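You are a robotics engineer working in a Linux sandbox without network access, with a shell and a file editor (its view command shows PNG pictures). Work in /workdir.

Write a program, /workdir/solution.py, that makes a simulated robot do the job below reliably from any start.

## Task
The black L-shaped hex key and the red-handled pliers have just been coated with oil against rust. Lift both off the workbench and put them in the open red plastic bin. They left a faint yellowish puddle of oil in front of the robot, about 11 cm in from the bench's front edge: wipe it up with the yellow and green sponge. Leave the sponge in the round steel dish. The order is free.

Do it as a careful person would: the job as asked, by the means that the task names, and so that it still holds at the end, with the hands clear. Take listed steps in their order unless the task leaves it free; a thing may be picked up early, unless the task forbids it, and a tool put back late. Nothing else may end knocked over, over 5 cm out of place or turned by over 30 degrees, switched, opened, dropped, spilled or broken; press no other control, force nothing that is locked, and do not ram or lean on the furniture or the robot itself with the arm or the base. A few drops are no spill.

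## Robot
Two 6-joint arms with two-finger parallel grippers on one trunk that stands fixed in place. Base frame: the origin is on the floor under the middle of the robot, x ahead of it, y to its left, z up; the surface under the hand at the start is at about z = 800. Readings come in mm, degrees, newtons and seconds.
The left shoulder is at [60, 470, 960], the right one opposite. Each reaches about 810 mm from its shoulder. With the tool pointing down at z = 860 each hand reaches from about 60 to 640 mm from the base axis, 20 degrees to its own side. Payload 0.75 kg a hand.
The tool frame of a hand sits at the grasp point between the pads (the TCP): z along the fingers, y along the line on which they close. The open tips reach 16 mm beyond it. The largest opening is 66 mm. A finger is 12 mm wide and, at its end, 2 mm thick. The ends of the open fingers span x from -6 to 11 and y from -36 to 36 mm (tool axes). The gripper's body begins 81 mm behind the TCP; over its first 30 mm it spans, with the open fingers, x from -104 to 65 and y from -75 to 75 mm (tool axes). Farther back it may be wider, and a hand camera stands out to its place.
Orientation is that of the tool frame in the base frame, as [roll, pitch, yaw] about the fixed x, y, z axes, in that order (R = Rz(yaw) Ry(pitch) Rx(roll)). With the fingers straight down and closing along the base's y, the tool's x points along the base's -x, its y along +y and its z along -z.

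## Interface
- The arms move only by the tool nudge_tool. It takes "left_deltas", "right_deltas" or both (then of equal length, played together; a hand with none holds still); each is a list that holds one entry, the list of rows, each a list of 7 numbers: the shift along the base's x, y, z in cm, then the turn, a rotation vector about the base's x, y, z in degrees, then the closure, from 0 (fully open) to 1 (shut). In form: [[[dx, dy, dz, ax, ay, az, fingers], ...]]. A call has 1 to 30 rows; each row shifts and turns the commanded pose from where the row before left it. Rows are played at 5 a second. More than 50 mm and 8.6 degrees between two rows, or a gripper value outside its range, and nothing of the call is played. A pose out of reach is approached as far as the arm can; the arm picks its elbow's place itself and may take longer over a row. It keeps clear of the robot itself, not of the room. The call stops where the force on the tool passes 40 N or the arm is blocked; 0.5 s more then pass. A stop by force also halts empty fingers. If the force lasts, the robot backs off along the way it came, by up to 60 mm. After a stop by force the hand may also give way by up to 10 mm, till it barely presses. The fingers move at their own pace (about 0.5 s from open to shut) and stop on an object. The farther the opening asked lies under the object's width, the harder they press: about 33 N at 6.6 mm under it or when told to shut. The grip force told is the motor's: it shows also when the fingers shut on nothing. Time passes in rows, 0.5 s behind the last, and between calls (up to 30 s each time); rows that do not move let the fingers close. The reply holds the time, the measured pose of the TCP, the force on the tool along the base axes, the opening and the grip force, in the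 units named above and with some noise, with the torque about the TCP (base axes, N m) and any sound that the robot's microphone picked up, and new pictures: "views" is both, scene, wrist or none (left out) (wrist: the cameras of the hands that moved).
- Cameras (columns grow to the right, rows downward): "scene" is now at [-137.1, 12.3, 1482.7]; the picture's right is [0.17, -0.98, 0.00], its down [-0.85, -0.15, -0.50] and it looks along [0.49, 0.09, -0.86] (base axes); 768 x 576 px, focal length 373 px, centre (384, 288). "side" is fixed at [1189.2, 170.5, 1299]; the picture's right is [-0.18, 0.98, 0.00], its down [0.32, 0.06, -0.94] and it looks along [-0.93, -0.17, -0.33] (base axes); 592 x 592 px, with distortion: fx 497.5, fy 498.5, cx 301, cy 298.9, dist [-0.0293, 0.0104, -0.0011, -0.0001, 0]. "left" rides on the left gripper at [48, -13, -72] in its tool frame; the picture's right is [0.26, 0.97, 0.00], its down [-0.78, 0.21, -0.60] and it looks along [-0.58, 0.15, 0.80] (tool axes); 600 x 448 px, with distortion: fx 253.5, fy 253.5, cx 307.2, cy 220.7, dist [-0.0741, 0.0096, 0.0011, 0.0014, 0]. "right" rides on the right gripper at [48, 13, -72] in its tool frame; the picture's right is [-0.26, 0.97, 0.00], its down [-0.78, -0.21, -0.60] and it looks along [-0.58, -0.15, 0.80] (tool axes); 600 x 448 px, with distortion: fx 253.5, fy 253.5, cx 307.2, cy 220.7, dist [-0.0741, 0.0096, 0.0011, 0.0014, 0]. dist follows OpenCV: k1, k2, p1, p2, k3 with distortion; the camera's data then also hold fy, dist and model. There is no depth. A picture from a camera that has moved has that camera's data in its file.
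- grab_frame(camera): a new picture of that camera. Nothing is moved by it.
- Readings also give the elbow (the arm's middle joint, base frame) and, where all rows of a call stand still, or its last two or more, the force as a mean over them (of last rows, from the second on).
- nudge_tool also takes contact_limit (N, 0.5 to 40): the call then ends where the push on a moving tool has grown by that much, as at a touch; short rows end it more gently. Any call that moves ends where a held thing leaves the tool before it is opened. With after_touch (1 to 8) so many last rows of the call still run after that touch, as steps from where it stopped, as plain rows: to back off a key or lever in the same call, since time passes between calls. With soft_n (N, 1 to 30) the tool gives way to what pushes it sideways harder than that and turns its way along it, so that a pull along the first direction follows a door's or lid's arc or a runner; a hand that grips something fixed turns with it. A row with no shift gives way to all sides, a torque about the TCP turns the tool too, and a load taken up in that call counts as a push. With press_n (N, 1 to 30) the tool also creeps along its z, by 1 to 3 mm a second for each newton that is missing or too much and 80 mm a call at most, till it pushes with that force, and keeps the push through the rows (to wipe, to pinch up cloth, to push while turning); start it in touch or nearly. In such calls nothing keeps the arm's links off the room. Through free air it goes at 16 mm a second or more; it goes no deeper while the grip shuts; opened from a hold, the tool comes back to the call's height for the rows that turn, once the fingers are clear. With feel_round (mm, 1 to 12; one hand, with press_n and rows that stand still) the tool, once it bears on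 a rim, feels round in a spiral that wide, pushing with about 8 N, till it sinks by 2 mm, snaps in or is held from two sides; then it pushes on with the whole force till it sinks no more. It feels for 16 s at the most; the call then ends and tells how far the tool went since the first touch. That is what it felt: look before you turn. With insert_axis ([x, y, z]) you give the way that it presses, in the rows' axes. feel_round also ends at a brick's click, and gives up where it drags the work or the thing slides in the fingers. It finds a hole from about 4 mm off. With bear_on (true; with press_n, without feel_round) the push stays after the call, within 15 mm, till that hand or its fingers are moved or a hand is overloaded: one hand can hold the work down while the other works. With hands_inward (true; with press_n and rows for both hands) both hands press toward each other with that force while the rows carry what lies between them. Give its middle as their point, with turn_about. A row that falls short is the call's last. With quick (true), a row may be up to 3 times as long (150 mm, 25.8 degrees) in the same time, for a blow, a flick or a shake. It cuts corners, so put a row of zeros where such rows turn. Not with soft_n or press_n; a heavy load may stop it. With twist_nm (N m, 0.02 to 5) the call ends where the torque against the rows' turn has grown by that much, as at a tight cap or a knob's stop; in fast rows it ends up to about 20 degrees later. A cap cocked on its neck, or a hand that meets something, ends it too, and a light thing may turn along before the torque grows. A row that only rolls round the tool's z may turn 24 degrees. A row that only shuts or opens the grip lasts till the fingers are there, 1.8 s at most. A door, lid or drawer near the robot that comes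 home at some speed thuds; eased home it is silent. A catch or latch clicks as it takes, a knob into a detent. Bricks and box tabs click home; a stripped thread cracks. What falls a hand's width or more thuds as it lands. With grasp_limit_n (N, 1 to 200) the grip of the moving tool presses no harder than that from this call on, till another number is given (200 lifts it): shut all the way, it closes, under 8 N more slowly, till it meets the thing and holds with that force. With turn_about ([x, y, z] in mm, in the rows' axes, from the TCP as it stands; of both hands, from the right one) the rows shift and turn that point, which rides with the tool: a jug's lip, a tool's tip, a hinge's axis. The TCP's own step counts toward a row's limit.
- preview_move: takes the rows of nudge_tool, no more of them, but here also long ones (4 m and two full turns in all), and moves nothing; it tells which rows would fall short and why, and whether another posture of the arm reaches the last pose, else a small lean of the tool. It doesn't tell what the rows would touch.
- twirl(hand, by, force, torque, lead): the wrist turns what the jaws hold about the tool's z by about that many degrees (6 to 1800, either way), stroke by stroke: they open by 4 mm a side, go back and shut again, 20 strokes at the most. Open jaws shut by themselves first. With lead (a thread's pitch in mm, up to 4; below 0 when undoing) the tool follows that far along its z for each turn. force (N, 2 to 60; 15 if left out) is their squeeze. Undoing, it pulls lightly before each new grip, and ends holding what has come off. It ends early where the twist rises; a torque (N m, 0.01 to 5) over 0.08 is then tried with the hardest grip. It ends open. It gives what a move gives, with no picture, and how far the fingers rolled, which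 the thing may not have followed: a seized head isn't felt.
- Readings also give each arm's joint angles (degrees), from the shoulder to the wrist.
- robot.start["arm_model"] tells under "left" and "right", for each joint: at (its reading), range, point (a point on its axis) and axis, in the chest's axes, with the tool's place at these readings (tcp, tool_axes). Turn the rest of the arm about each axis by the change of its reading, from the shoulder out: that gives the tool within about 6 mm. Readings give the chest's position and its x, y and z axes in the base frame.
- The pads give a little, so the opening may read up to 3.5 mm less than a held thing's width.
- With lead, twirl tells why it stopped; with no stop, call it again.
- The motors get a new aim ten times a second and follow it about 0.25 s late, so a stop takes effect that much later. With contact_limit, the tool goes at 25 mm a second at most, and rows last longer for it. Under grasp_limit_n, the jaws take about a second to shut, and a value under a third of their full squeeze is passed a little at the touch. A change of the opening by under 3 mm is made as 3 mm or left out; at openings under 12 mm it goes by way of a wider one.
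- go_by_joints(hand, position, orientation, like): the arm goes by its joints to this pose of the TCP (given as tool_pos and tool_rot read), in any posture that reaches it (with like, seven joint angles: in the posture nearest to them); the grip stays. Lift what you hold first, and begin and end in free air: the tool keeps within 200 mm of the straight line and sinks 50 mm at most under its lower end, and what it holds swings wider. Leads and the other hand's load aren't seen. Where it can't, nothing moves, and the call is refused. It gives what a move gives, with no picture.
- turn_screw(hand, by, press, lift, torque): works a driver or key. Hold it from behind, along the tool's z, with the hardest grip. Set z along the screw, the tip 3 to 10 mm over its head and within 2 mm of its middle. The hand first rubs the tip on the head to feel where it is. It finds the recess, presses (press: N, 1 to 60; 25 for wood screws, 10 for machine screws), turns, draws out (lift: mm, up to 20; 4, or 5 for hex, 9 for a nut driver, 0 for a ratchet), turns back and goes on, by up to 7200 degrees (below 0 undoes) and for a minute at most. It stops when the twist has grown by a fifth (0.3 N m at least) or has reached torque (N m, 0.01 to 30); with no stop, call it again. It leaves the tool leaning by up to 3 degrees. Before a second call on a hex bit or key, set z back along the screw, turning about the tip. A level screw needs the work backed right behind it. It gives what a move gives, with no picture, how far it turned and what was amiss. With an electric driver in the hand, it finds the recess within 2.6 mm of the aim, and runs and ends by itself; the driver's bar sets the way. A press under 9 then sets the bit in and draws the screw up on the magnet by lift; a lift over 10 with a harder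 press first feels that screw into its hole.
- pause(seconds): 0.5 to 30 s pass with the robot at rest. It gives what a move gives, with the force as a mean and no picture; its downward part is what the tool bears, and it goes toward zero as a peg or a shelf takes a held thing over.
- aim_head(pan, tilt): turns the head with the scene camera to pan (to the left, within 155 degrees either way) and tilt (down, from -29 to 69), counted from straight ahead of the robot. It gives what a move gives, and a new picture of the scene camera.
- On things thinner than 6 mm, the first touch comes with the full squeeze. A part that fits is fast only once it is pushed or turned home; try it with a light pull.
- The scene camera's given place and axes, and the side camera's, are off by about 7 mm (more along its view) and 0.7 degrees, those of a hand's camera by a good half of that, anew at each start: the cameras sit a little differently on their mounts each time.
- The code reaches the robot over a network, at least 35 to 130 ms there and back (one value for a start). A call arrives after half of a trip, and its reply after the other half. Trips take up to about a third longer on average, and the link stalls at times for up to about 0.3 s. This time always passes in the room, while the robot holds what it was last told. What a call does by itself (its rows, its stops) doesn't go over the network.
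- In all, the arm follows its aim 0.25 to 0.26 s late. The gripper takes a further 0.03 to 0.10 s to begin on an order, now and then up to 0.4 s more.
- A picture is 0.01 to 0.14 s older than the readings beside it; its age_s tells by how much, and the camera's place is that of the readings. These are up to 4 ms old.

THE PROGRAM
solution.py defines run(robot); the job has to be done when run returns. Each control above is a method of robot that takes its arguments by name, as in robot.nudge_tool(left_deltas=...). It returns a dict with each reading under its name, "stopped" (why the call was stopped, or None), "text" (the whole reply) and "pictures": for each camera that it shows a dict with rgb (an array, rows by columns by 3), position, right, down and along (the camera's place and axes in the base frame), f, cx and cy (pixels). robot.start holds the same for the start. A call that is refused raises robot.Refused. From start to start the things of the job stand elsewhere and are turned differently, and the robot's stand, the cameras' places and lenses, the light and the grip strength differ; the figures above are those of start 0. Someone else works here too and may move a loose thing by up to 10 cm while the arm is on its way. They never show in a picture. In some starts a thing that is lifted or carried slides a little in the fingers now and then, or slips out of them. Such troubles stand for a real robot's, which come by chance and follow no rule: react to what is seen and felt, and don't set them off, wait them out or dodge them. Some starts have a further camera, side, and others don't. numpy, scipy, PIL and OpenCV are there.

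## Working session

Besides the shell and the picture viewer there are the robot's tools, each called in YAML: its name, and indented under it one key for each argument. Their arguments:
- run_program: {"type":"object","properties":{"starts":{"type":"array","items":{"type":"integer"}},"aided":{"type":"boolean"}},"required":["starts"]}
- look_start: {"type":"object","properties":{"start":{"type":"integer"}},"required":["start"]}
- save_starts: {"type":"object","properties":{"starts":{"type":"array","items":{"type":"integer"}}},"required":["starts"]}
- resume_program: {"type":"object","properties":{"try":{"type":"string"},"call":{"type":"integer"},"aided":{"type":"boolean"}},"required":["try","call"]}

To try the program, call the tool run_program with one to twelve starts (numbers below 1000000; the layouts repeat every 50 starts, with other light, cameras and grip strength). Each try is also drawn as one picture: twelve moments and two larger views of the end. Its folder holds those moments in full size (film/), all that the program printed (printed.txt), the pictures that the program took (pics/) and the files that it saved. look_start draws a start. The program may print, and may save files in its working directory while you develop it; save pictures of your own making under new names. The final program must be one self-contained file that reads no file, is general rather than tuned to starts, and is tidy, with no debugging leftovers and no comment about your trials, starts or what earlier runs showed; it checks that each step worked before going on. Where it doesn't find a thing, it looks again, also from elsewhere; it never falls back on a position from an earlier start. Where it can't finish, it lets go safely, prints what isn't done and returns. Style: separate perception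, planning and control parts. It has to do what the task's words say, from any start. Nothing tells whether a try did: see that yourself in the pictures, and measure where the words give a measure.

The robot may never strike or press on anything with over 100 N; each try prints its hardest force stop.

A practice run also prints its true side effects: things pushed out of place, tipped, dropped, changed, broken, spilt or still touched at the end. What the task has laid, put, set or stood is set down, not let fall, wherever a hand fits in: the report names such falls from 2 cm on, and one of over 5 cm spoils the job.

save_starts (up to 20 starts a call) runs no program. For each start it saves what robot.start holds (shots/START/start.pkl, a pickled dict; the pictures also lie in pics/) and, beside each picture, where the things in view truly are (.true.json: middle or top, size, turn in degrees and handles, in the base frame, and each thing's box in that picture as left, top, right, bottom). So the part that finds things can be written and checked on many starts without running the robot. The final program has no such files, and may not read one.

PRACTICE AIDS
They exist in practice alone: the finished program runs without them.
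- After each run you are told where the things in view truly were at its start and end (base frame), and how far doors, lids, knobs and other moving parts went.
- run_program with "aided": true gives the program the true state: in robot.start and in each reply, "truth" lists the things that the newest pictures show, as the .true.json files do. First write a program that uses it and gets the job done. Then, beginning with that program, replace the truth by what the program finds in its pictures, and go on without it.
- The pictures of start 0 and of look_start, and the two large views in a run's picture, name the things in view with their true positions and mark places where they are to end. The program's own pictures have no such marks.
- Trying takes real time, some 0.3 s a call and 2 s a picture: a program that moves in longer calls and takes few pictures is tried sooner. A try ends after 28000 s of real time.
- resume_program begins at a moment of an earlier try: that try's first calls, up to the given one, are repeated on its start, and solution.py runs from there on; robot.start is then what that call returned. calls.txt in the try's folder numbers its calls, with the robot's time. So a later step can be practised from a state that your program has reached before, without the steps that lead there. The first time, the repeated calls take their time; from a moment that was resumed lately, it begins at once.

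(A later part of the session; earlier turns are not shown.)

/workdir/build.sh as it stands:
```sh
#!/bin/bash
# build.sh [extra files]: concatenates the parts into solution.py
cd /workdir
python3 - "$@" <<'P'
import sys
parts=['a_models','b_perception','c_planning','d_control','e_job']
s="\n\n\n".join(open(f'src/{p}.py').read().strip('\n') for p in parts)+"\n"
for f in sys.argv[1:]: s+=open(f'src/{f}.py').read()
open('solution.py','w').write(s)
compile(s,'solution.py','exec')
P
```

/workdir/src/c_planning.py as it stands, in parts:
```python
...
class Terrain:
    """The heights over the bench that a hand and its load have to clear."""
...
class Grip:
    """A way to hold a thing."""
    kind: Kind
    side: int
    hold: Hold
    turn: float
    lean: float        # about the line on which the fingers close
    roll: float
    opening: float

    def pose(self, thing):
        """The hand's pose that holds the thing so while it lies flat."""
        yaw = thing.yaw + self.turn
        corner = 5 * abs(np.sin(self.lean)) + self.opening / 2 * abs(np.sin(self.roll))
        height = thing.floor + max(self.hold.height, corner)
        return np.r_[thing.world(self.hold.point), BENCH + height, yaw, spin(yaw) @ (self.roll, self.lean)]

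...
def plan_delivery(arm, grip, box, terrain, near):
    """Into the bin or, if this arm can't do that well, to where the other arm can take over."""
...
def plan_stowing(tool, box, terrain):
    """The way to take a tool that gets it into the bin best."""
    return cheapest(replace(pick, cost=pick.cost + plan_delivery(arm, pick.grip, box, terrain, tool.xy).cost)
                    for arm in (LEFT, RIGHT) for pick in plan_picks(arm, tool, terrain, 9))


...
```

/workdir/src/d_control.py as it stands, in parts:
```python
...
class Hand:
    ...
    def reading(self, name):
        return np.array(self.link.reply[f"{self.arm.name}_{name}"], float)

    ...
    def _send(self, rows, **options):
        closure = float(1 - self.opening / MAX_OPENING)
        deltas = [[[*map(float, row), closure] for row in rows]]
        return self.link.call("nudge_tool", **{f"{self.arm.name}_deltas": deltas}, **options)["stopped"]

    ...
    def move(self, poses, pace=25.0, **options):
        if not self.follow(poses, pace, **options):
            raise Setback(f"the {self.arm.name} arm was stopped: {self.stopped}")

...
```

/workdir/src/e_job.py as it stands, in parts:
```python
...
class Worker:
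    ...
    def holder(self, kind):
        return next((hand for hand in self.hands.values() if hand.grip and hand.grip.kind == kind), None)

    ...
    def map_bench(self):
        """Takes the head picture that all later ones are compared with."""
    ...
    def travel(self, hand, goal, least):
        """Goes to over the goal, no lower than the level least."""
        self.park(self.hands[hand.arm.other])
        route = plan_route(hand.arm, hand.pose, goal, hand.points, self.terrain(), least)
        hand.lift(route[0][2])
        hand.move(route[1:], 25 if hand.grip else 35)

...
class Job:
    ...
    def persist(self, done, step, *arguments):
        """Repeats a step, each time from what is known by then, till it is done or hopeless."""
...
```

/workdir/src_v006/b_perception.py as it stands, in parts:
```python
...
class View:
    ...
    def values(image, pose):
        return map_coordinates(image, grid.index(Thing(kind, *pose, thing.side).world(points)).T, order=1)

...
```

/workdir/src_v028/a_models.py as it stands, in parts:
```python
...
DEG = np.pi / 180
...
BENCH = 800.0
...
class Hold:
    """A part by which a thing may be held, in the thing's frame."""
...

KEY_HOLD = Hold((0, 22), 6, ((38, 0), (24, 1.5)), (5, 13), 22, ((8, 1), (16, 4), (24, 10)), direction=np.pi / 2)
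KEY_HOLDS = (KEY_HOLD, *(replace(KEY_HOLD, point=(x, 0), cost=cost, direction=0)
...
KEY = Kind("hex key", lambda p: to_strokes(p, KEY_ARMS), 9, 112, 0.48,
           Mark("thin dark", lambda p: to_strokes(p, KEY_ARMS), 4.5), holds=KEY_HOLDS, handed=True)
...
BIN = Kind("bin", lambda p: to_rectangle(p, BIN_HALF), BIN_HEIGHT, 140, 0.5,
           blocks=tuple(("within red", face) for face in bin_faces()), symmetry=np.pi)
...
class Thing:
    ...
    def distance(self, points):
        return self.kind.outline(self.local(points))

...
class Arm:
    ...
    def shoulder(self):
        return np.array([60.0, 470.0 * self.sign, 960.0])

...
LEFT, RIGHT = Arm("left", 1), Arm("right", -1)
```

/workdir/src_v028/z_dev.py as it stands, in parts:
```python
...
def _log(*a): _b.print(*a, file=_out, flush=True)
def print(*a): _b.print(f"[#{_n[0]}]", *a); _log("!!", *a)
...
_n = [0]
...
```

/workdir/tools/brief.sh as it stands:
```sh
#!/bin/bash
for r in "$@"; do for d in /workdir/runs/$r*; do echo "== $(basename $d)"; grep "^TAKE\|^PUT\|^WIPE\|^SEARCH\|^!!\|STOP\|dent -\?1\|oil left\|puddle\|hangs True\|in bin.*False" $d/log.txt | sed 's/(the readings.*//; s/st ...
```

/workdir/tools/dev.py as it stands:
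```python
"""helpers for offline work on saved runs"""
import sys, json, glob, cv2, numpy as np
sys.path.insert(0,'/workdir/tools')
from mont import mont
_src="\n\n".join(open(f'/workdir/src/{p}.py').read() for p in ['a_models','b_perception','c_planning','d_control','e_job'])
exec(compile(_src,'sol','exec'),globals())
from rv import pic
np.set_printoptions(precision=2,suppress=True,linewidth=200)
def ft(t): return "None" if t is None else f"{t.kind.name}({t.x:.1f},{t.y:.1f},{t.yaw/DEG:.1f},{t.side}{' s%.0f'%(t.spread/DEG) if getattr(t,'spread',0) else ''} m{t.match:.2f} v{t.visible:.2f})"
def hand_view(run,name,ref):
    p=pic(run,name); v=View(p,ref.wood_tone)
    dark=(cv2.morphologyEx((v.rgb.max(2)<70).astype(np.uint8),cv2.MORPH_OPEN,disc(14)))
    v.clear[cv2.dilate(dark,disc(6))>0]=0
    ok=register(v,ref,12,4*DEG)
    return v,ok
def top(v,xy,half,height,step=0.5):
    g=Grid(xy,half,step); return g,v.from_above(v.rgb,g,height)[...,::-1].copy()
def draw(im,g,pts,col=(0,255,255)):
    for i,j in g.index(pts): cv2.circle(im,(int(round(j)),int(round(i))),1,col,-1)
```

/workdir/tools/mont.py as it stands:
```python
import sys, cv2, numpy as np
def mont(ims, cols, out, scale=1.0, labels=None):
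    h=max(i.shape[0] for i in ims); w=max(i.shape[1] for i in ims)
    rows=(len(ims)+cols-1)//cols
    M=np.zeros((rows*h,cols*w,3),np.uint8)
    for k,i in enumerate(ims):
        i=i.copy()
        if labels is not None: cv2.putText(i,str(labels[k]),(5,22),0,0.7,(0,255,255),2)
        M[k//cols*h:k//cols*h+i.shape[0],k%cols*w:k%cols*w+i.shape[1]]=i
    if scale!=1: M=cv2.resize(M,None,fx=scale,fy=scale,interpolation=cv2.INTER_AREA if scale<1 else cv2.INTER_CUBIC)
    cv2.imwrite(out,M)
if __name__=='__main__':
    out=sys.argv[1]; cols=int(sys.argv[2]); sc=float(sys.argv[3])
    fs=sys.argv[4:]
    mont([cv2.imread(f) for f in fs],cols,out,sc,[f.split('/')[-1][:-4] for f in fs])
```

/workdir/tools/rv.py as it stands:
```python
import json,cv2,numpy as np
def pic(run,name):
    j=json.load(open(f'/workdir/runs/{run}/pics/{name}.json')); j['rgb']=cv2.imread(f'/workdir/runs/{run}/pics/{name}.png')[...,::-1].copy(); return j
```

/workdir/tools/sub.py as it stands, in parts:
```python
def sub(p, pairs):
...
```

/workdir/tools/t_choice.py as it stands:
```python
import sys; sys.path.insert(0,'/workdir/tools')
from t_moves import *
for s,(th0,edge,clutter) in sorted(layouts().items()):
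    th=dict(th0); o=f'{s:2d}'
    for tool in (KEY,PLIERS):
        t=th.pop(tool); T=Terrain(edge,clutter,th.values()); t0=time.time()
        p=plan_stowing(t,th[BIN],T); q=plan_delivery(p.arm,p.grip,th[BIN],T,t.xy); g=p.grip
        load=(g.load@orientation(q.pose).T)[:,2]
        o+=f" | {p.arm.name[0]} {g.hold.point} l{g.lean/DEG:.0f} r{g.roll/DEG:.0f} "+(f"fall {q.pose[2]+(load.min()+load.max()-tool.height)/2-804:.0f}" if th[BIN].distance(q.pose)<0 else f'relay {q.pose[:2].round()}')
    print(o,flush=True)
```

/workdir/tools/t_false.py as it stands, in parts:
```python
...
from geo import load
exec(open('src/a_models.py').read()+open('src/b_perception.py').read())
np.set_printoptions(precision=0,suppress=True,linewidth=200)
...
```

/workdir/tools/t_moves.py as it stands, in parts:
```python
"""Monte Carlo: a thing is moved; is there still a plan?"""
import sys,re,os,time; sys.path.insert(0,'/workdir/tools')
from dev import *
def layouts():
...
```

```bash
cd /workdir && cat > tools/t_roll.py <<'E'
import sys; sys.path.insert(0,'/workdir/tools')
from t_moves import *
import dev
for s,(th0,edge,clutter) in sorted(layouts().items()):
    th=dict(th0); t=th.pop(KEY); T=Terrain(edge,clutter,th.values())
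    o=f'{s:2d} {ft(t)[7:28]:22s} d{np.linalg.norm(t.xy-LEFT.shoulder[:2]):.0f}/{np.linalg.norm(t.xy-RIGHT.shoulder[:2]):.0f}'
    for rolls in (None,()):
        k=KEY if rolls is None else replace(KEY,holds=tuple(replace(h,rolls=rolls) for h in KEY.holds))
        tt=replace(t,kind=k)
        p=plan_stowing(tt,th[BIN],T)
        if not p: o+=' | none'; continue
        q=plan_delivery(p.arm,p.grip,th[BIN],T,t.xy); g=p.grip
        o+=f" | {p.arm.name[0]} {g.hold.point} l{g.lean/DEG:.0f} r{g.roll/DEG:.0f} o{g.opening} c{p.cost:.1f} drop {q.cost:.1f} {'' if th[BIN].distance(q.pose)<0 else 'relay'}"
    print(o,flush=True)
E
timeout 570 python3 tools/t_roll.py
```

```text
 0 (431.2,72.3,325.3,-1   d544/657 | l (42, 0) l-16 r0 o38 c6.5 drop 5.6  | l (42, 0) l-16 r0 o38 c6.5 drop 5.6 
 1 (461.1,122.4,176.2,-1  d531/715 | l (42, 0) l0 r16 o38 c8.7 drop 3.9  | l (28, 0) l16 r0 o38 c11.3 drop 6.5 
 2 (466.0,42.0,-0.0,-1 m  d590/653 | l (42, 0) l16 r8 o38 c8.8 drop 5.4  | l (28, 0) l-24 r0 o38 c10.1 drop 6.8 
 3 (599.5,-18.5,211.2,-1  d728/704 | l (0, 22) l-40 r8 o38 c20.1 drop 3.6  | l (0, 22) l40 r0 o38 c21.2 drop 3.6 
 4 (459.0,57.0,308.3,-1   d574/661 | l (75, 0) l-24 r8 o38 c13.4 drop 5.8  | l (0, 22) l40 r0 o38 c26.6 drop 3.6 
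 5 (512.3,12.9,96.8,-1 m  d643/662 | l (42, 0) l-16 r8 o38 c7.2 drop 4.6  | l (42, 0) l-24 r0 o38 c8.0 drop 5.5 
 6 (569.3,-30.2,155.8,-1  d714/673 | l (58, 0) l32 r0 o38 c13.1 drop 7.6  | l (58, 0) l32 r0 o38 c13.1 drop 7.6 
 7 (423.1,17.2,350.5,-1   d580/608 | l (42, 0) l-16 r-8 o38 c8.0 drop 5.3  | l (42, 0) l-24 r0 o38 c9.6 drop 7.0 
 8 (490.2,67.4,226.1,-1   d589/688 | l (42, 0) l0 r-8 o38 c6.5 drop 3.9  | l (0, 22) l-16 r0 o38 c10.4 drop 3.6 
 9 (503.0,60.7,246.7,-1   d603/691 | l (42, 0) l8 r-16 o38 c10.1 drop 5.0  | l (0, 22) l-16 r0 o38 c10.5 drop 3.6 
10 (493.4,114.5,334.3,-1  d561/728 | l (58, 0) l-16 r0 o38 c8.1 drop 4.8  | l (58, 0) l-16 r0 o38 c8.1 drop 4.8 
11 (573.1,70.3,75.3,-1 m  d650/745 | l (42, 0) l-16 r16 o38 c10.7 drop 4.2  | l (0, 22) l-40 r0 o38 c15.1 drop 3.6 
12 (535.9,51.7,153.1,-1   d634/706 | l (42, 0) l-16 r0 o38 c5.0 drop 3.9  | l (42, 0) l-16 r0 o38 c5.0 drop 3.9 
13 (558.8,20.1,187.7,-1   d672/699 | l (58, 0) l24 r8 o38 c10.9 drop 5.8  | l (0, 22) l-40 r0 o38 c16.0 drop 3.6 
14 (448.3,34.6,96.2,-1 m  d583/637 | l (42, 0) l-8 r0 o38 c4.7 drop 4.4  | l (42, 0) l-8 r0 o38 c4.7 drop 4.4 
15 (458.6,14.4,178.7,-1   d605/627 | l (42, 0) l-16 r0 o38 c5.2 drop 3.9  | l (42, 0) l-16 r0 o38 c5.2 drop 3.9 
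16 (436.4,141.2,9.1,-1 m  d500/718 | l (58, 0) l0 r0 o38 c6.4 drop 4.9  | l (58, 0) l0 r0 o38 c6.4 drop 4.9 
17 (592.5,60.2,111.3,-1   d672/751 | l (28, 0) l-24 r8 o38 c10.8 drop 5.8  | l (42, 0) l-24 r0 o38 c11.2 drop 5.1 
18 (615.0,60.8,209.4,-1   d690/768 | l (0, 22) l-32 r8 o38 c15.0 drop 3.6  | l (0, 22) l-40 r0 o38 c15.2 drop 3.6 
19 (510.7,31.9,220.6,-1   d629/675 | l (0, 22) l-16 r0 o38 c11.3 drop 3.6  | l (0, 22) l-16 r0 o38 c11.3 drop 3.6 
20 (436.0,26.8,70.4,-1 m  d581/623 | l (42, 0) l-8 r0 o38 c5.7 drop 4.6  | l (42, 0) l-8 r0 o38 c5.7 drop 4.6 
21 (414.2,32.4,13.1,-1 m  d563/615 | l (0, 22) l-8 r0 o38 c11.8 drop 3.6  | l (0, 22) l-8 r0 o38 c11.8 drop 3.6 
22 (489.9,47.7,273.8,-1   d603/673 | l (28, 0) l16 r-8 o38 c10.5 drop 6.2  | l (28, 0) l-24 r0 o38 c10.8 drop 6.8 
23 (511.6,111.0,207.0,-1  d577/736 | l (42, 0) l-8 r0 o38 c5.0 drop 3.9  | l (42, 0) l-8 r0 o38 c5.0 drop 3.9 
24 (533.1,38.0,47.4,-1 m  d641/694 | l (58, 0) l8 r-24 o38 c17.7 drop 4.8  | none
25 (548.3,96.0,276.3,-1   d615/748 | l (58, 0) l-24 r16 o38 c15.6 drop 6.0  | l (58, 0) l-32 r0 o38 c26.7 drop 7.4 
26 (540.2,-21.9,89.5,-1   d687/657 | l (58, 0) l16 r-16 o38 c13.1 drop 5.6  | l (90, 0) l-32 r0 o38 c16.4 drop 6.6 
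27 (518.8,-47.0,93.8,-1   d691/624 | l (58, 0) l24 r-8 o38 c12.2 drop 6.4  | l (58, 0) l32 r0 o38 c13.5 drop 7.2 
28 (424.6,84.6,43.7,-1 m  d531/664 | l (42, 0) l0 r0 o38 c4.3 drop 4.2  | l (42, 0) l0 r0 o38 c4.3 drop 4.2 
29 (484.3,21.6,103.9,-1   d617/649 | l (42, 0) l-16 r0 o38 c5.8 drop 4.8  | l (42, 0) l-16 r0 o38 c5.8 drop 4.8 
```

```bash
cd /workdir && for d in runs/02[0-9]_* runs/03*; do n=$(grep -h "slid in\|slipped" $d/printed.txt 2>/dev/null | sed 's/Looking again: the //; s/ the fingers//' | tr '\n' ' '); [ -n "$n" ] && echo "$(basename $d): $n"; done; ls runs | sed 's/_.*//' | uniq -c | tr '\n' ' '
```

```text
021_start2: [#128] pliers slid in. 
024_start5: [#343] sponge slid in. 
024_start6: [#200] pliers slid in. 
024_start8: [#45] hex key slipped out of. 
028_start13: [#189] pliers slipped out of. 
030_start1: [#115] pliers slipped out of. 
031_start54: [#247] pliers slipped out of. 
031_start75: [#108] pliers slipped out of. 
033_start153: [#183] pliers slipped out of. 
033_start59: [#52] hex key slipped out of. 
      1 003       1 004       1 005       6 006       1 007       1 008       4 009       6 010       1 011       1 012       2 013       4 014       1 015       1 016       1 017       6 018       1 019       3 020       5 021       1 022       1 023       6 024       1 025       1 026       4 027       6 028       6 029       6 030       6 031       6 032       5 033 
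```

```bash
cd /workdir && cat > src/z_carry.py <<'E'


object.__setattr__(KEY, "holds", tuple(replace(h, rolls=()) for h in KEY.holds))
def _snap(h):
    h._send(np.zeros((1, 6)), views="wrist")
    cv2.imwrite(f"k{_n[0]:03d}.png", np.ascontiguousarray(h.link.reply["pictures"][h.arm.name]["rgb"][..., ::-1]))
    _log("  BOX", _n[0], h.link.reply["t"], h.pose[2].round(), h.reading("width"))
def run(robot):
    job = Job(robot); w = job.worker
    w.map_bench()
    job.persist(lambda: w.holder(KEY), job.stow, KEY)
    h = w.holder(KEY)
    try:
        _snap(h)
        a = np.r_[330, 120, BENCH + 200, h.pose[3], 0, 0]; b = a + (0, -90, 0, 0, 0, 0)
        w.travel(h, a, a[2])
        for i in range(8):
            _snap(h)
            h.move([b], 10); h.move([b + (0, 0, 50, 0, 0, 0)], 10); h.move([a], 10)
        _snap(h)
    except Setback as s:
        print(s, h.link.reply["t"])
E
./build.sh z_dev z_carry
```

```text
(no output)
```

run_program:
  starts: [59,8,13,1]

```text
start 59: the program ran to its end; ended at 128 s after 76 calls; force stops 0; side effects: hex key is still touched; sponge was laid on the spill, not wiped over it; picture: runs/034_start59/film.png
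truly, at the start (base frame, mm): hex key middle [474.0, 19.0, 805.0], turned 156.0 degrees; parts bin middle [320.0, 312.0, 862.0], turned 80.0 degrees; pliers middle [401.0, -88.0, 808.0], turned 0.0 degrees; sponge middle [265.0, -271.0, 816.0]; steel parts dish middle [450.0, -245.0, 821.0], turned 78.0 degrees; new pump inlet nut middle [611.0, -107.0, 937.0], turned to -0.0 degrees (shut 0.0, open 360.0); socket middle [615.0, 58.0, 813.0], turned -75.0 degrees; socket middle [619.0, 94.0, 813.0], turned -95.0 degrees; socket middle [615.0, 130.0, 813.0], turned -115.0 degrees; socket middle [619.0, 22.0, 813.0], turned -55.0 degrees
truly, at the end (base frame, mm): hex key middle [323.0, 69.0, 986.0], turned 156.0 degrees; parts bin middle [320.0, 312.0, 862.0], turned 80.0 degrees; pliers middle [401.0, -88.0, 808.0], turned 0.0 degrees; sponge middle [265.0, -271.0, 816.0]; steel parts dish middle [450.0, -245.0, 821.0], turned 78.0 degrees; socket middle [615.0, 58.0, 813.0], turned -75.0 degrees; socket middle [619.0, 22.0, 813.0], turned -55.0 degrees; new pump inlet nut middle [611.0, -107.0, 937.0], turned to -0.0 degrees (shut 0.0, open 360.0); right washer wheel middle [635.0, 437.0, 953.0], turned to 0.0 degrees (shut 0.0, open 360.0); new pump middle [700.0, -100.0, 876.0], turned 110.0 degrees
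truly, parts that move: new pump inlet nut turns from 0 (shut) to 360 (open) degrees: -0 at the start, -0 to -0 on the way, -0 at the end; right washer wheel turns from 0 (shut) to 360 (open) degrees: 0 at the start, 0 to 0 on the way, 0 at the end; new pump soap barb slides from 0 (shut) to 0 (open) mm: 0 at the start, 0 to 0 on the way, 0 at the end

start 8: the program ran to its end; ended at 120 s after 75 calls; force stops 0; side effects: hex key is still touched; sponge was laid on the spill, not wiped over it; picture: runs/034_start8/film.png
truly, at the start (base frame, mm): hex key middle [446.0, 52.0, 805.0], turned 137.0 degrees; parts bin middle [334.0, 322.0, 862.0], turned 26.0 degrees; pliers middle [401.0, -38.0, 808.0], turned 0.0 degrees; sponge middle [292.0, -188.0, 816.0]; steel parts dish middle [449.0, -183.0, 821.0], turned 81.0 degrees; new pump inlet nut middle [611.0, -57.0, 937.0], turned to -0.0 degrees (shut 0.0, open 360.0)
truly, at the end (base frame, mm): hex key middle [291.0, 64.0, 986.0], turned 133.0 degrees; parts bin middle [334.0, 322.0, 862.0], turned 26.0 degrees; pliers middle [401.0, -38.0, 808.0], turned 0.0 degrees; sponge middle [292.0, -188.0, 816.0]; steel parts dish middle [449.0, -183.0, 821.0], turned 81.0 degrees; new pump inlet nut middle [611.0, -57.0, 937.0], turned to -0.0 degrees (shut 0.0, open 360.0); socket middle [619.0, 72.0, 813.0], turned -55.0 degrees; socket middle [615.0, 180.0, 813.0], turned -115.0 degrees; new pump middle [700.0, -50.0, 876.0], turned 110.0 degrees
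truly, parts that move: new pump inlet nut turns from 0 (shut) to 360 (open) degrees: -0 at the start, -0 to -0 on the way, -0 at the end; right washer wheel turns from 0 (shut) to 360 (open) degrees: 0 at the start, 0 to 0 on the way, 0 at the end

start 13: the program ran to its end; ended at 128 s after 81 calls; force stops 0; side effects: hex key is still touched; sponge was laid on the spill, not wiped over it; picture: runs/034_start13/film.png
truly, at the start (base frame, mm): hex key middle [505.0, 9.0, 805.0], turned 96.0 degrees; parts bin middle [360.0, 191.0, 862.0], turned -38.0 degrees; pliers middle [469.0, -120.0, 808.0], turned 93.0 degrees; sponge middle [366.0, -325.0, 816.0]; steel parts dish middle [506.0, -356.0, 821.0], turned -178.0 degrees; new pump inlet nut middle [661.0, -157.0, 937.0], turned to -0.0 degrees (shut 0.0, open 360.0)
truly, at the end (base frame, mm): hex key middle [281.0, 103.0, 982.0], turned 100.0 degrees; parts bin middle [360.0, 191.0, 862.0], turned -38.0 degrees; pliers middle [469.0, -120.0, 808.0], turned 93.0 degrees; sponge middle [366.0, -325.0, 816.0]; steel parts dish middle [506.0, -356.0, 821.0], turned -178.0 degrees; socket middle [665.0, 80.0, 813.0], turned -115.0 degrees; socket middle [669.0, 44.0, 813.0], turned -95.0 degrees; socket middle [665.0, 8.0, 813.0], turned -75.0 degrees; socket middle [669.0, -28.0, 813.0], turned -55.0 degrees; new pump inlet nut middle [661.0, -157.0, 937.0], turned to -0.0 degrees (shut 0.0, open 360.0); right washer wheel middle [686.0, 386.0, 953.0], turned to 0.0 degrees (shut 0.0, open 360.0)
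truly, parts that move: new pump inlet nut turns from 0 (shut) to 360 (open) degrees: -0 at the start, -0 to -0 on the way, -0 at the end; right washer wheel turns from 0 (shut) to 360 (open) degrees: 0 at the start, 0 to 0 on the way, 0 at the end

start 1: the program ran to its end; ended at 128 s after 78 calls; force stops 0; side effects: hex key is still touched; sponge was laid on the spill, not wiped over it; picture: runs/034_start1/film.png
truly, at the start (base frame, mm): hex key middle [411.0, 142.0, 805.0], turned 86.0 degrees; parts bin middle [357.0, 303.0, 862.0], turned 6.0 degrees; pliers middle [401.0, -38.0, 808.0], turned 0.0 degrees; sponge middle [317.0, -152.0, 816.0]; steel parts dish middle [490.0, -200.0, 821.0], turned -90.0 degrees; new pump inlet nut middle [611.0, -57.0, 937.0], turned to -0.0 degrees (shut 0.0, open 360.0); socket middle [615.0, 108.0, 813.0], turned -75.0 degrees
truly, at the end (base frame, mm): hex key middle [314.0, 138.0, 981.0], turned 86.0 degrees; parts bin middle [357.0, 303.0, 862.0], turned 6.0 degrees; pliers middle [401.0, -38.0, 808.0], turned 0.0 degrees; sponge middle [317.0, -152.0, 816.0]; steel parts dish middle [490.0, -200.0, 821.0], turned -90.0 degrees; new pump inlet nut middle [611.0, -57.0, 937.0], turned to -0.0 degrees (shut 0.0, open 360.0); socket middle [615.0, 108.0, 813.0], turned -75.0 degrees; socket middle [619.0, 144.0, 813.0], turned -95.0 degrees; socket middle [615.0, 180.0, 813.0], turned -115.0 degrees; socket middle [619.0, 72.0, 813.0], turned -55.0 degrees; new pump middle [700.0, -50.0, 876.0], turned 110.0 degrees
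truly, parts that move: new pump inlet nut turns from 0 (shut) to 360 (open) degrees: -0 at the start, -0 to -0 on the way, -0 at the end; right washer wheel turns from 0 (shut) to 360 (open) degrees: 0 at the start, 0 to 0 on the way, 0 at the end; new pump soap barb slides from 0 (shut) to 0 (open) mm: 0 at the start, 0 to 0 on the way, 0 at the end
```

```bash
cd /workdir && for s in 59 8 13 1; do grep "^TAKE\|BOX\|^!!" runs/034_start$s/log.txt | cut -c1-100 | tr '\n' ';'; echo; done
cat > tools/t_carry.py <<'E'
import sys,glob,cv2,numpy as np
rows=[]
for r in sys.argv[1:]:
    fs=sorted(glob.glob(f'/workdir/runs/{r}/k*.png'))
    ims=[cv2.imread(f)[150:310,210:370] for f in fs]
    ims=(ims+[np.zeros((160,160,3),np.uint8)]*10)[:10]
    rows.append(np.hstack(ims))
cv2.imwrite('/workdir/view/m.png',np.vstack(rows))
E
python3 tools/t_carry.py 034_start59 034_start8 034_start13 034_start1
```

```text
TAKE left hex key at (0, 22) turn 90 lean -16 roll 0 open 38 cost 10.5 [482.6  69.2 801.4] [336.7  -;  BOX 37 56.7 823.0 8.3;  BOX 44 66.0 1018.0 8.3;  BOX 48 74.1 990.0 8.3;  BOX 52 81.8 991.0 8.3;  BOX 56 89.3 989.0 8.3;  BOX 60 96.7 988.0 8.3;  BOX 64 104.3 993.0 8.3;  BOX 68 112.1 992.0 8.3;  BOX 72 120.0 988.0 8.3;  BOX 76 127.6 986.0 8.3;
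TAKE left hex key at (0, 22) turn 90 lean -16 roll 0 open 38 cost 10.4 [476.5 104.9 801.4] [316.9 -1;  BOX 36 53.3 821.0 8.4;  BOX 43 62.3 1001.0 8.4;  BOX 47 69.7 989.0 8.4;  BOX 51 76.9 988.0 8.4;  BOX 55 84.2 987.0 8.4;  BOX 59 91.1 986.0 8.4;  BOX 63 98.3 985.0 8.4;  BOX 67 105.5 987.0 8.4;  BOX 71 112.4 988.0 8.4;  BOX 75 119.7 987.0 8.4;
TAKE left hex key at (0, 22) turn 270 lean 40 roll 0 open 38 cost 16.7 [552.6  23.9 803.2] [457.2 -3;  BOX 42 59.9 828.0 8.3;  BOX 49 69.5 1024.0 8.3;  BOX 53 76.9 990.0 8.3;  BOX 57 84.3 989.0 8.3;  BOX 61 91.5 990.0 8.3;  BOX 65 98.9 988.0 8.3;  BOX 69 106.2 989.0 8.3;  BOX 73 113.4 988.0 8.3;  BOX 77 120.7 990.0 8.3;  BOX 81 128.1 990.0 8.3;
TAKE left hex key at (28, 0) turn 180 lean 16 roll 0 open 38 cost 11.4 [433.2 123.9 801.4] [356.2   ;  BOX 39 56.5 822.0 8.2;  BOX 46 65.9 1012.0 8.2;  BOX 50 73.7 996.0 8.2;  BOX 54 81.3 990.0 8.2;  BOX 58 89.0 993.0 8.2;  BOX 62 96.8 989.0 8.2;  BOX 66 104.4 995.0 8.2;  BOX 70 112.2 990.0 8.2;  BOX 74 120.2 991.0 8.2;  BOX 78 128.3 990.0 8.2;
```

View /workdir/view/m.png

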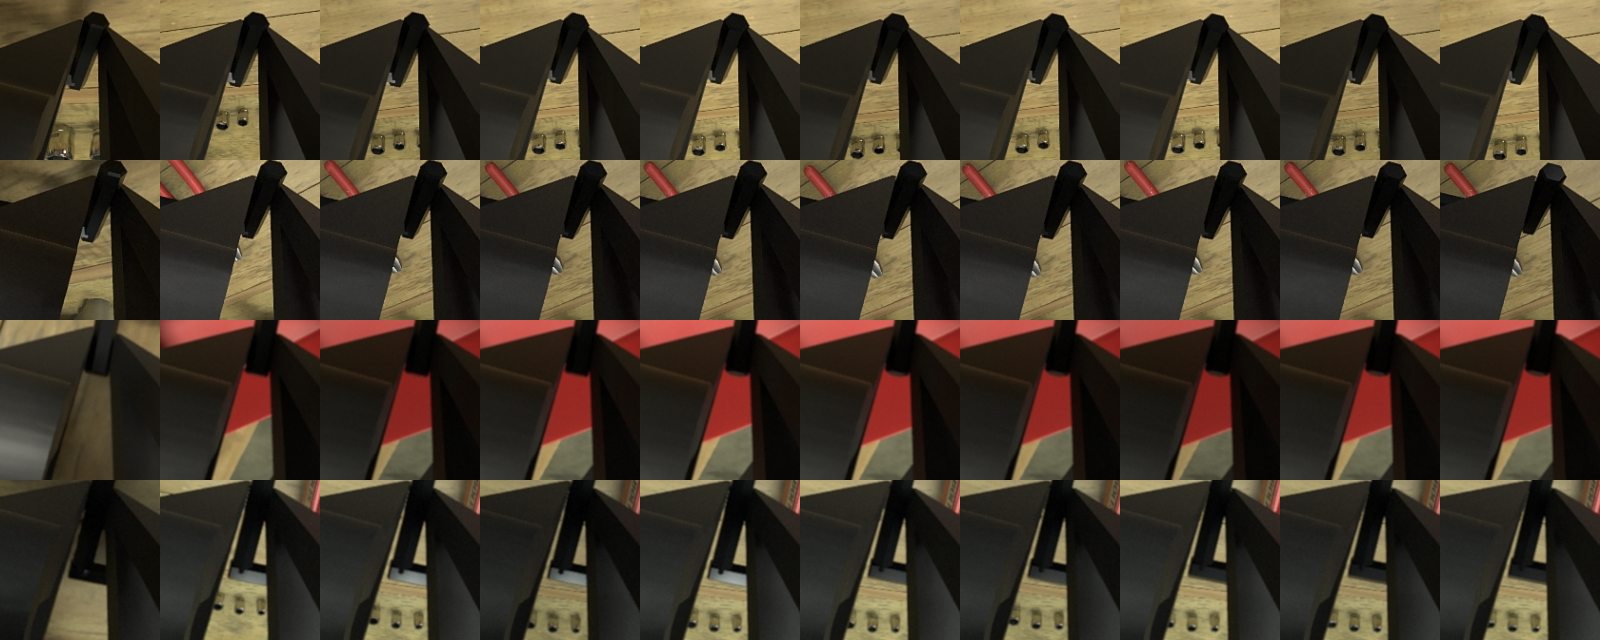

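```bash
cd /workdir && python3 - <<'E'
import cv2,numpy as np
def z(r,n): 
    im=cv2.imread(f'runs/{r}/k{n:03d}.png')[145:255,260:350]
    im=(255*(im/255.)**0.55).astype(np.uint8)
    return cv2.resize(im,None,fx=4,fy=4,interpolation=cv2.INTER_CUBIC)
cv2.imwrite('view/m.png',np.hstack([z('034_start59',48),z('034_start59',52),z('034_start8',71),z('034_start8',75)]))
E
```

```text
(no output)
```

View /workdir/view/m.png

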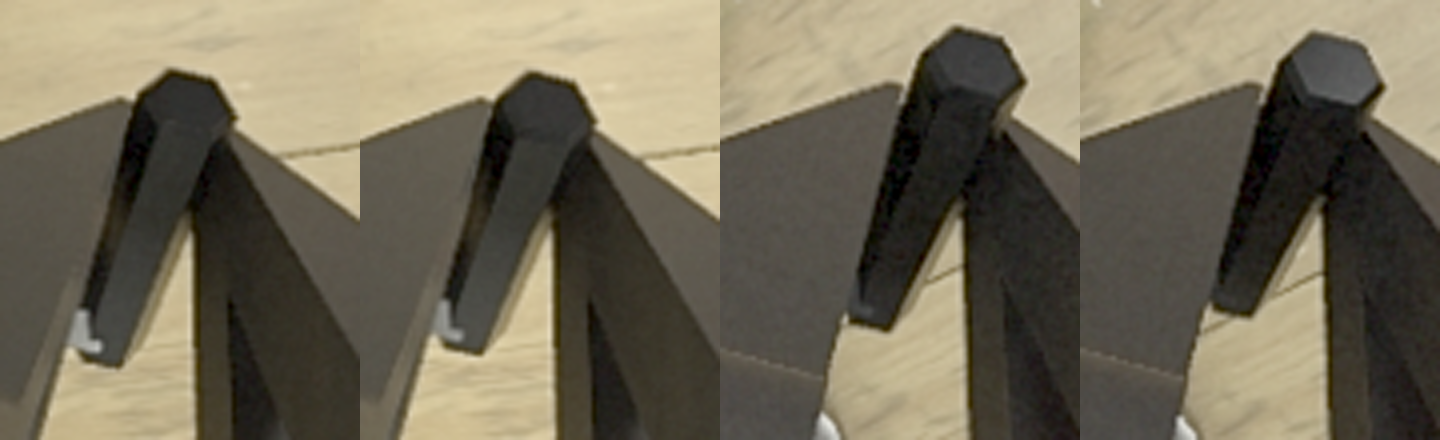

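```bash
cd /workdir && cp -r src src_v033 && python3 - <<'E'
import sys; sys.path.insert(0,'tools')
from sub import sub
sub('src/a_models.py',[("KEY_HOLD = Hold((0, 22), 6, ((38, 0), (24, 1.5)), (5, 13), 22, ((8, 1), (16, 4), (24, 10)), direction=np.pi / 2)",
"KEY_HOLD = Hold((0, 22), 4, ((38, 0), (24, 1.5)), (5, 13), 22, ((8, 8), (16, 13), (24, 19)), direction=np.pi / 2)")])
E
timeout 570 python3 tools/t_choice.py | tee /tmp/c2.txt | cut -d'|' -f1,2
```

```text
 0 | l (42, 0) l-16 r0 fall 15 
 1 | l (0, 22) l-16 r0 fall 5 
 2 | l (28, 0) l-24 r0 fall 23 
 3 | l (0, 22) l40 r0 fall 11 
 4 | l (75, 0) l-24 r8 fall 4 
 5 | l (42, 0) l-24 r0 fall 14 
 6 | l (58, 0) l32 r0 fall 20 
 7 | l (42, 0) l-24 r0 fall 13 
 8 | l (0, 22) l-16 r0 fall 5 
 9 | l (0, 22) l-16 r0 fall 5 
10 | l (58, 0) l-16 r0 fall 6 
11 | l (0, 22) l-40 r0 fall 11 
12 | l (42, 0) l-16 r0 fall 6 
13 | l (0, 22) l40 r0 fall 11 
14 | l (42, 0) l-8 r0 fall 2 
15 | l (42, 0) l-16 r0 fall 6 
16 | l (58, 0) l0 r0 fall 12 
17 | l (42, 0) l-24 r0 fall 14 
18 | l (0, 22) l-40 r0 fall 11 
19 | l (0, 22) l-16 r0 fall 5 
20 | l (42, 0) l-8 r0 fall 2 
21 | l (0, 22) l-8 r0 fall 3 
22 | l (0, 22) l-16 r0 fall 5 
23 | l (42, 0) l-8 r0 fall 2 
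24 | l (58, 0) l8 r-24 fall 13 
25 | l (58, 0) l-24 r16 fall 16 
26 | l (90, 0) l-32 r0 fall 21 
27 | l (58, 0) l32 r0 fall 21 
28 | l (42, 0) l0 r0 fall 10 
29 | l (42, 0) l-16 r0 fall 6 
```

```bash
cd /workdir && ./build.sh z_dev
```

```text
(no output)
```

run_program:
  starts: [101,102,203,111,113,118]

```text
start 101: the program ran to its end; ended at 506 s after 370 calls; force stops 0; side effects: none; picture: runs/035_start101/film.png
truly, at the start (base frame, mm): hex key middle [411.0, 142.0, 805.0], turned 86.0 degrees; parts bin middle [357.0, 303.0, 862.0], turned 6.0 degrees; pliers middle [401.0, -38.0, 808.0], turned 0.0 degrees; sponge middle [317.0, -152.0, 816.0]; steel parts dish middle [490.0, -200.0, 821.0], turned -90.0 degrees; new pump inlet nut middle [611.0, -57.0, 937.0], turned to -0.0 degrees (shut 0.0, open 360.0)
truly, at the end (base frame, mm): hex key middle [378.0, 341.0, 809.0], turned -11.0 degrees; parts bin middle [357.0, 303.0, 862.0], turned 6.0 degrees; pliers middle [359.0, 309.0, 819.0], turned 95.0 degrees; sponge middle [495.0, -201.0, 830.0]; steel parts dish middle [490.0, -200.0, 821.0], turned -90.0 degrees; right washer wheel middle [636.0, 486.0, 953.0], turned to 0.0 degrees (shut 0.0, open 360.0)
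truly, parts that move: new pump inlet nut turns from 0 (shut) to 360 (open) degrees: -0 at the start, -0 to -0 on the way, -0 at the end; right washer wheel turns from 0 (shut) to 360 (open) degrees: 0 at the start, 0 to 0 on the way, 0 at the end; new pump soap barb slides from 0 (shut) to 0 (open) mm: 0 at the start, 0 to 0 on the way, 0 at the end
[#196] Looking again: a finger landed on the sponge.
[#199] Looking again: something on the bench has moved.
[#230] Looking again: a finger landed on the sponge.
[#370] Done.

start 102: the program ran to its end; ended at 441 s after 342 calls; force stops 0; side effects: pliers was let fall 3 cm into its place; picture: runs/035_start102/film.png
truly, at the start (base frame, mm): hex key middle [522.0, 24.0, 805.0], turned -90.0 degrees; parts bin middle [342.0, 278.0, 862.0], turned -19.0 degrees; pliers middle [424.0, -84.0, 808.0], turned 86.0 degrees; sponge middle [362.0, -264.0, 816.0]; steel parts dish middle [551.0, -304.0, 821.0], turned 179.0 degrees; new pump inlet nut middle [611.0, -107.0, 937.0], turned to -0.0 degrees (shut 0.0, open 360.0); socket middle [615.0, 58.0, 813.0], turned -75.0 degrees
truly, at the end (base frame, mm): hex key middle [375.0, 304.0, 809.0], turned -38.0 degrees; parts bin middle [340.0, 278.0, 862.0], turned -19.0 degrees; pliers middle [358.0, 297.0, 818.0], turned 66.0 degrees; sponge middle [550.0, -304.0, 830.0]; steel parts dish middle [551.0, -304.0, 821.0], turned 179.0 degrees; right washer wheel middle [636.0, 436.0, 953.0], turned to 0.0 degrees (shut 0.0, open 360.0)
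truly, parts that move: new pump inlet nut turns from 0 (shut) to 360 (open) degrees: -0 at the start, -0 to -0 on the way, -0 at the end; right washer wheel turns from 0 (shut) to 360 (open) degrees: 0 at the start, 0 to 0 on the way, 0 at the end; new pump soap barb slides from 0 (shut) to 0 (open) mm: 0 at the start, 0 to 0 on the way, 0 at the end
[#342] Done.

start 203: the program ran to its end; ended at 2886 s after 2323 calls; force stops 0; side effects: pliers was dropped, not set down; pliers was let fall 5 cm into its place; picture: runs/035_start203/film.png
truly, at the start (base frame, mm): hex key middle [547.0, -36.0, 805.0], turned 121.0 degrees; parts bin middle [372.0, 80.0, 862.0], turned 1.0 degrees; pliers middle [451.0, -138.0, 808.0], turned 0.0 degrees; sponge middle [400.0, -342.0, 816.0]; steel parts dish middle [540.0, -300.0, 821.0], turned -90.0 degrees; right washer wheel middle [686.0, 386.0, 953.0], turned to 0.0 degrees (shut 0.0, open 360.0)
truly, at the end (base frame, mm): hex key middle [547.0, -36.0, 805.0], turned 121.0 degrees; parts bin middle [372.0, 83.0, 862.0], turned 0.0 degrees; pliers middle [337.0, -132.0, 808.0], turned -77.0 degrees; sponge middle [541.0, -301.0, 830.0]; steel parts dish middle [540.0, -300.0, 821.0], turned -90.0 degrees
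truly, parts that move: right washer wheel turns from 0 (shut) to 360 (open) degrees: 0 at the start, 0 to 0 on the way, 0 at the end; new pump inlet nut turns from 0 (shut) to 360 (open) degrees: -0 at the start, -0 to -0 on the way, -0 at the end; new pump soap barb slides from 0 (shut) to 0 (open) mm: 0 at the start, 0 to 0 on the way, 0 at the end
e right hand met something on its way down.
[#1136] Looking again: the right hand met something on its way down.
[#1163] Looking again: the right hand met something on its way down.
[#1189] Looking again: the right hand met something on its way down.
[#1216] Looking again: the right hand met something on its way down.
[#1246] Looking again: the right hand met something on its way down.
[#1272] Looking again: the right hand met something on its way down.
[#1298] Looking again: the right hand met something on its way down.
[#1324] Looking again: the right hand met something on its way down.
[#1350] Looking again: the right hand met something on its way down.
[#1377] Looking again: the right hand met something on its way down.
[#1404] Looking again: the right hand met something on its way down.
[#1437] Looking again: the left hand met something on its way down.
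[#1467] Looking again: the left hand met something on its way down.
[#1503] Looking again: the left hand met something on its way down.
[#1534] Looking again: the left hand met something on its way down.
[#1564] Looking again: the left hand met something on its way down.
[#1594] Looking again: the left hand met something on its way down.
[#1625] Looking again: the left hand met something on its way down.
[#1660] Looking again: the left hand met something on its way down.
[#1693] Looking again: the left hand met something on its way down.
[#1728] Looking again: the left hand met something on its way down.
[#1760] Looking again: the left hand met something on its way down.
[#1792] Looking again: the left hand met something on its way down.
[#1823] Looking again: the left hand met something on its way down.
[#1855] Looking again: the left hand met something on its way down.
[#1887] Looking again: the left hand met something on its way down.
[#1919] Looking again: the left hand met something on its way down.
[#1954] Looking again: the left hand met something on its way down.
[#1985] Looking again: the left hand met something on its way down.
[#2016] Looking again: the left hand met something on its way down.
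[#2054] Looking again: the left hand met something on its way down.
[#2087] Looking again: the left hand met something on its way down.
[#2119] Looking again: the left hand met something on its way down.
[#2152] Looking again: the left hand met something on its way down.
[#2182] Looking again: the left hand met something on its way down.
[#2323] Not done: the hex key in the bin, the pliers in the bin.

start 111: the program ran to its end; ended at 474 s after 367 calls; force stops 3, the hardest at 40 N; side effects: pliers was let fall 3 cm into its place; picture: runs/035_start111/film.png
truly, at the start (base frame, mm): hex key middle [604.0, 101.0, 805.0], turned -15.0 degrees; parts bin middle [331.0, 234.0, 862.0], turned 177.0 degrees; pliers middle [432.0, -80.0, 808.0], turned 174.0 degrees; sponge middle [377.0, -194.0, 816.0]; steel parts dish middle [446.0, -340.0, 821.0], turned -4.0 degrees; new pump inlet nut middle [661.0, -107.0, 937.0], turned to -0.0 degrees (shut 0.0, open 360.0)
truly, at the end (base frame, mm): hex key middle [352.0, 265.0, 809.0], turned -4.0 degrees; parts bin middle [331.0, 234.0, 862.0], turned 177.0 degrees; pliers middle [316.0, 242.0, 815.0], turned -93.0 degrees; sponge middle [444.0, -327.0, 830.0]; steel parts dish middle [446.0, -340.0, 821.0], turned -4.0 degrees; right washer wheel middle [685.0, 437.0, 953.0], turned to 0.0 degrees (shut 0.0, open 360.0)
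truly, parts that move: new pump inlet nut turns from 0 (shut) to 360 (open) degrees: -0 at the start, -0 to -0 on the way, -0 at the end; right washer wheel turns from 0 (shut) to 360 (open) degrees: 0 at the start, 0 to 0 on the way, 0 at the end; new pump soap barb slides from 0 (shut) to 0 (open) mm: 0 at the start, 0 to 0 on the way, 0 at the end
[#367] Done.

start 113: the program ran to its end; ended at 479 s after 352 calls; force stops 0; side effects: none; picture: runs/035_start113/film.png
truly, at the start (base frame, mm): hex key middle [505.0, 9.0, 805.0], turned 96.0 degrees; parts bin middle [360.0, 191.0, 862.0], turned -38.0 degrees; pliers middle [469.0, -120.0, 808.0], turned 93.0 degrees; sponge middle [366.0, -325.0, 816.0]; steel parts dish middle [506.0, -356.0, 821.0], turned -178.0 degrees; right washer wheel middle [686.0, 386.0, 953.0], turned to 0.0 degrees (shut 0.0, open 360.0)
truly, at the end (base frame, mm): hex key middle [402.0, 197.0, 809.0], turned -54.0 degrees; parts bin middle [360.0, 191.0, 862.0], turned -38.0 degrees; pliers middle [375.0, 194.0, 819.0], turned 47.0 degrees; sponge middle [502.0, -344.0, 830.0]; steel parts dish middle [506.0, -356.0, 821.0], turned -178.0 degrees
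truly, parts that move: right washer wheel turns from 0 (shut) to 360 (open) degrees: 0 at the start, 0 to 0 on the way, 0 at the end; new pump inlet nut turns from 0 (shut) to 360 (open) degrees: -0 at the start, -0 to -0 on the way, -0 at the end; new pump soap barb slides from 0 (shut) to 0 (open) mm: 0 at the start, 0 to 0 on the way, 0 at the end
[#352] Done.

start 118: the program ran to its end; ended at 546 s after 389 calls; force stops 0; side effects: none; picture: runs/035_start118/film.png
truly, at the start (base frame, mm): hex key middle [567.0, 48.0, 805.0], turned 119.0 degrees; parts bin middle [370.0, 237.0, 862.0], turned -123.0 degrees; pliers middle [451.0, -138.0, 808.0], turned 0.0 degrees; sponge middle [337.0, -322.0, 816.0]; steel parts dish middle [540.0, -300.0, 821.0], turned -90.0 degrees; new pump inlet nut middle [661.0, -157.0, 937.0], turned to -0.0 degrees (shut 0.0, open 360.0)
truly, at the end (base frame, mm): hex key middle [350.0, 261.0, 809.0], turned 38.0 degrees; parts bin middle [370.0, 237.0, 862.0], turned -123.0 degrees; pliers middle [380.0, 243.0, 816.0], turned 144.0 degrees; sponge middle [543.0, -315.0, 833.0]; steel parts dish middle [540.0, -300.0, 821.0], turned -90.0 degrees
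truly, parts that move: new pump inlet nut turns from 0 (shut) to 360 (open) degrees: -0 at the start, -0 to -0 on the way, -0 at the end; right washer wheel turns from 0 (shut) to 360 (open) degrees: 0 at the start, 0 to 0 on the way, 0 at the end; new pump soap barb slides from 0 (shut) to 0 (open) mm: 0 at the start, 0 to 0 on the way, 0 at the end
[#103] Looking again: the pliers slipped out of the fingers.
[#118] Looking again: a close look showed the pliers elsewhere.
[#389] Done.
```

```bash
cd /workdir && tools/brief.sh 035_start203 | awk '!s[$1 $2 $3 $4 $5 $6 $7]++ || NR<14' | head -50; grep -n "^!!" runs/035_start203/log.txt | cut -d: -f2- | uniq -c; sed -n 1,12p runs/035_start203/log.txt | cut -c1-260
```

```text
== 035_start203
TAKE left hex key at (0, 22) turn 270 lean 40 roll -8 open 38 cost 31.2 [612.4   4.6 805.9] [480.  -30.6 -26.9]
!! Looking again: the left hand met something on its way down.
TAKE left hex key at (0, 22) turn 270 lean 40 roll -8 open 38 cost 31.5 [613.9   5.7 805.9] [479.8 -30.7 -26.8]
!! Looking again: the left hand met something on its way down.
TAKE left hex key at (0, 22) turn 270 lean 40 roll -8 open 38 cost 31.6 [613.7   5.3 805.9] [479.6 -30.8 -26.7]
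!! Looking again: the left hand met something on its way down.
TAKE left hex key at (0, 22) turn 270 lean 40 roll -8 open 38 cost 31.3 [613.2   5.3 805.9] [479.8 -30.7 -26.8]
!! Looking again: the left hand met something on its way down.
TAKE left hex key at (0, 22) turn 270 lean 40 roll -8 open 38 cost 31.3 [613.4   5.7 805.9] [479.9 -30.7 -26.9]
!! Looking again: the left hand met something on its way down.
TAKE left hex key at (0, 22) turn 270 lean 40 roll -8 open 38 cost 31.6 [613.8   5.3 805.9] [479.7 -30.8 -26.8]
!! Looking again: the left hand met something on its way down.
TAKE right pliers at (-27, 0) turn 0 lean 0 roll 0 open 66 cost 28.9 [ 463.9 -122.4  800. ] [-0.6  0.   0. ]
PUT right pliers cost 28.1 [ 333.  -113.9  800. ] [285.   0.   0.]
TAKE left pliers at (-27, 0) turn 0 lean -24 roll 0 open 66 cost 18.6 [ 333. -114.  802.] [-74.9 -23.2  -6.2]
PUT left pliers cost 13.2 [392.5  92.3 846.1] [269.1   0.    0. ]
    #871 t1082 left 10 rows [ -3.5   4.8 188.8]  -> w 0.0 g 22.8 F [-9.7, 17.3, -5.6] STOP  4 (left hand): the held thing left the tool; the commanded pose is now the mea
!! Looking again: the pliers slipped out of the fingers.
SEARCH pliers
!! Looking again: the right hand met something on its way down.
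  puddle [ 410.  -104.8] area 3740 strength 0.048
TAKE right sponge at (0, 0) turn 0 lean 0 roll 0 open 66 cost 38.6 [ 412.  -337.8  809. ] [103.1   0.    0. ]
WIPE right cost 38.0 [ 428. -102.  809.] [270.   0.   0.] [[[428.0, -102.0], [468.0, -102.0]], [[428.0, -129.0], [468.0, -129.0]]]
PUT right sponge cost 0.6 [ 556.  -297.5  823. ] [15.  0.  0.]
  oil left 0 mm2; film max 0.007 mean -0.004 of 0.048
!! Not done: the hex key in the bin, the pliers in the bin.
     24 !! Looking again: the left hand met something on its way down.
      1 !! Looking again: the pliers slipped out of the fingers.
     20 !! Looking again: the right hand met something on its way down.
     24 !! Looking again: the left hand met something on its way down.
      1 !! Not done: the hex key in the bin, the pliers in the bin.
    #1 t2 left 4 rows [-32.  -91.3 -61.5]  -> w 66.1 g 0.1 F [10.0, -2.9, 6.9]  
      goal [ 265.  380. 1080.] [-25.   0.   0.] err [ 0.1  1.2 -1.1] [0.5 0.1 0.4]
    #2 t4 right 4 rows [-24.8 -80.1 -73.3]  -> w 66.1 g 0.1 F [10.3, 5.5, 8.2]  
      goal [ 265. -380. 1080.] [25.  0.  0.] err [ 1.7  1.8 -1.1] [-0.4  0.1  0.9]
  survey #4 moved=True bin(392.5,92.3,269.1,1 m0.93 v1.00) sponge0(412.0,-337.8,103.1,1 m0.83 v1.00) dish(556.0,-297.5,0.0,1 m0.73 v1.00) pliers(490.9,-122.7,-0.6,1 s0 m0.70 v1.00) hex key(623.4,-14.5,210.0,-1 m0.75 v0.91)
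  edge 282.0
TAKE left hex key at (0, 22) turn 270 lean 40 roll -8 open 38 cost 31.2 [612.4   4.6 805.9] [480.  -30.6 -26.9]
    #6 t17 left 24 rows [ 334.2 -362.6 -110.1]  -> w 66.1 g 0.1 F [3.7, -1.7, 5.1]  
      goal [612.4   4.6 977.6] [120.  -38.9 -37.5] err [-1.4  2.3 -2.1] [-0.3  1.6  1.2]
  track bin(392.5,92.3,269.1,1 m0.93 v1.00) -> bin(393.6,93.0,270.0,1 m0.93 v1.00)
  track sponge0(412.0,-337.8,103.1,1 m0.83 v1.00) -> sponge0(411.8,-337.9,102.8,1 m0.84 v1.00)
  track dish(556.0,-297.5,0.0,1 m0.73 v1.00) -> dish(556.0,-297.5,-0.0,1 m0.73 v1.00)
```

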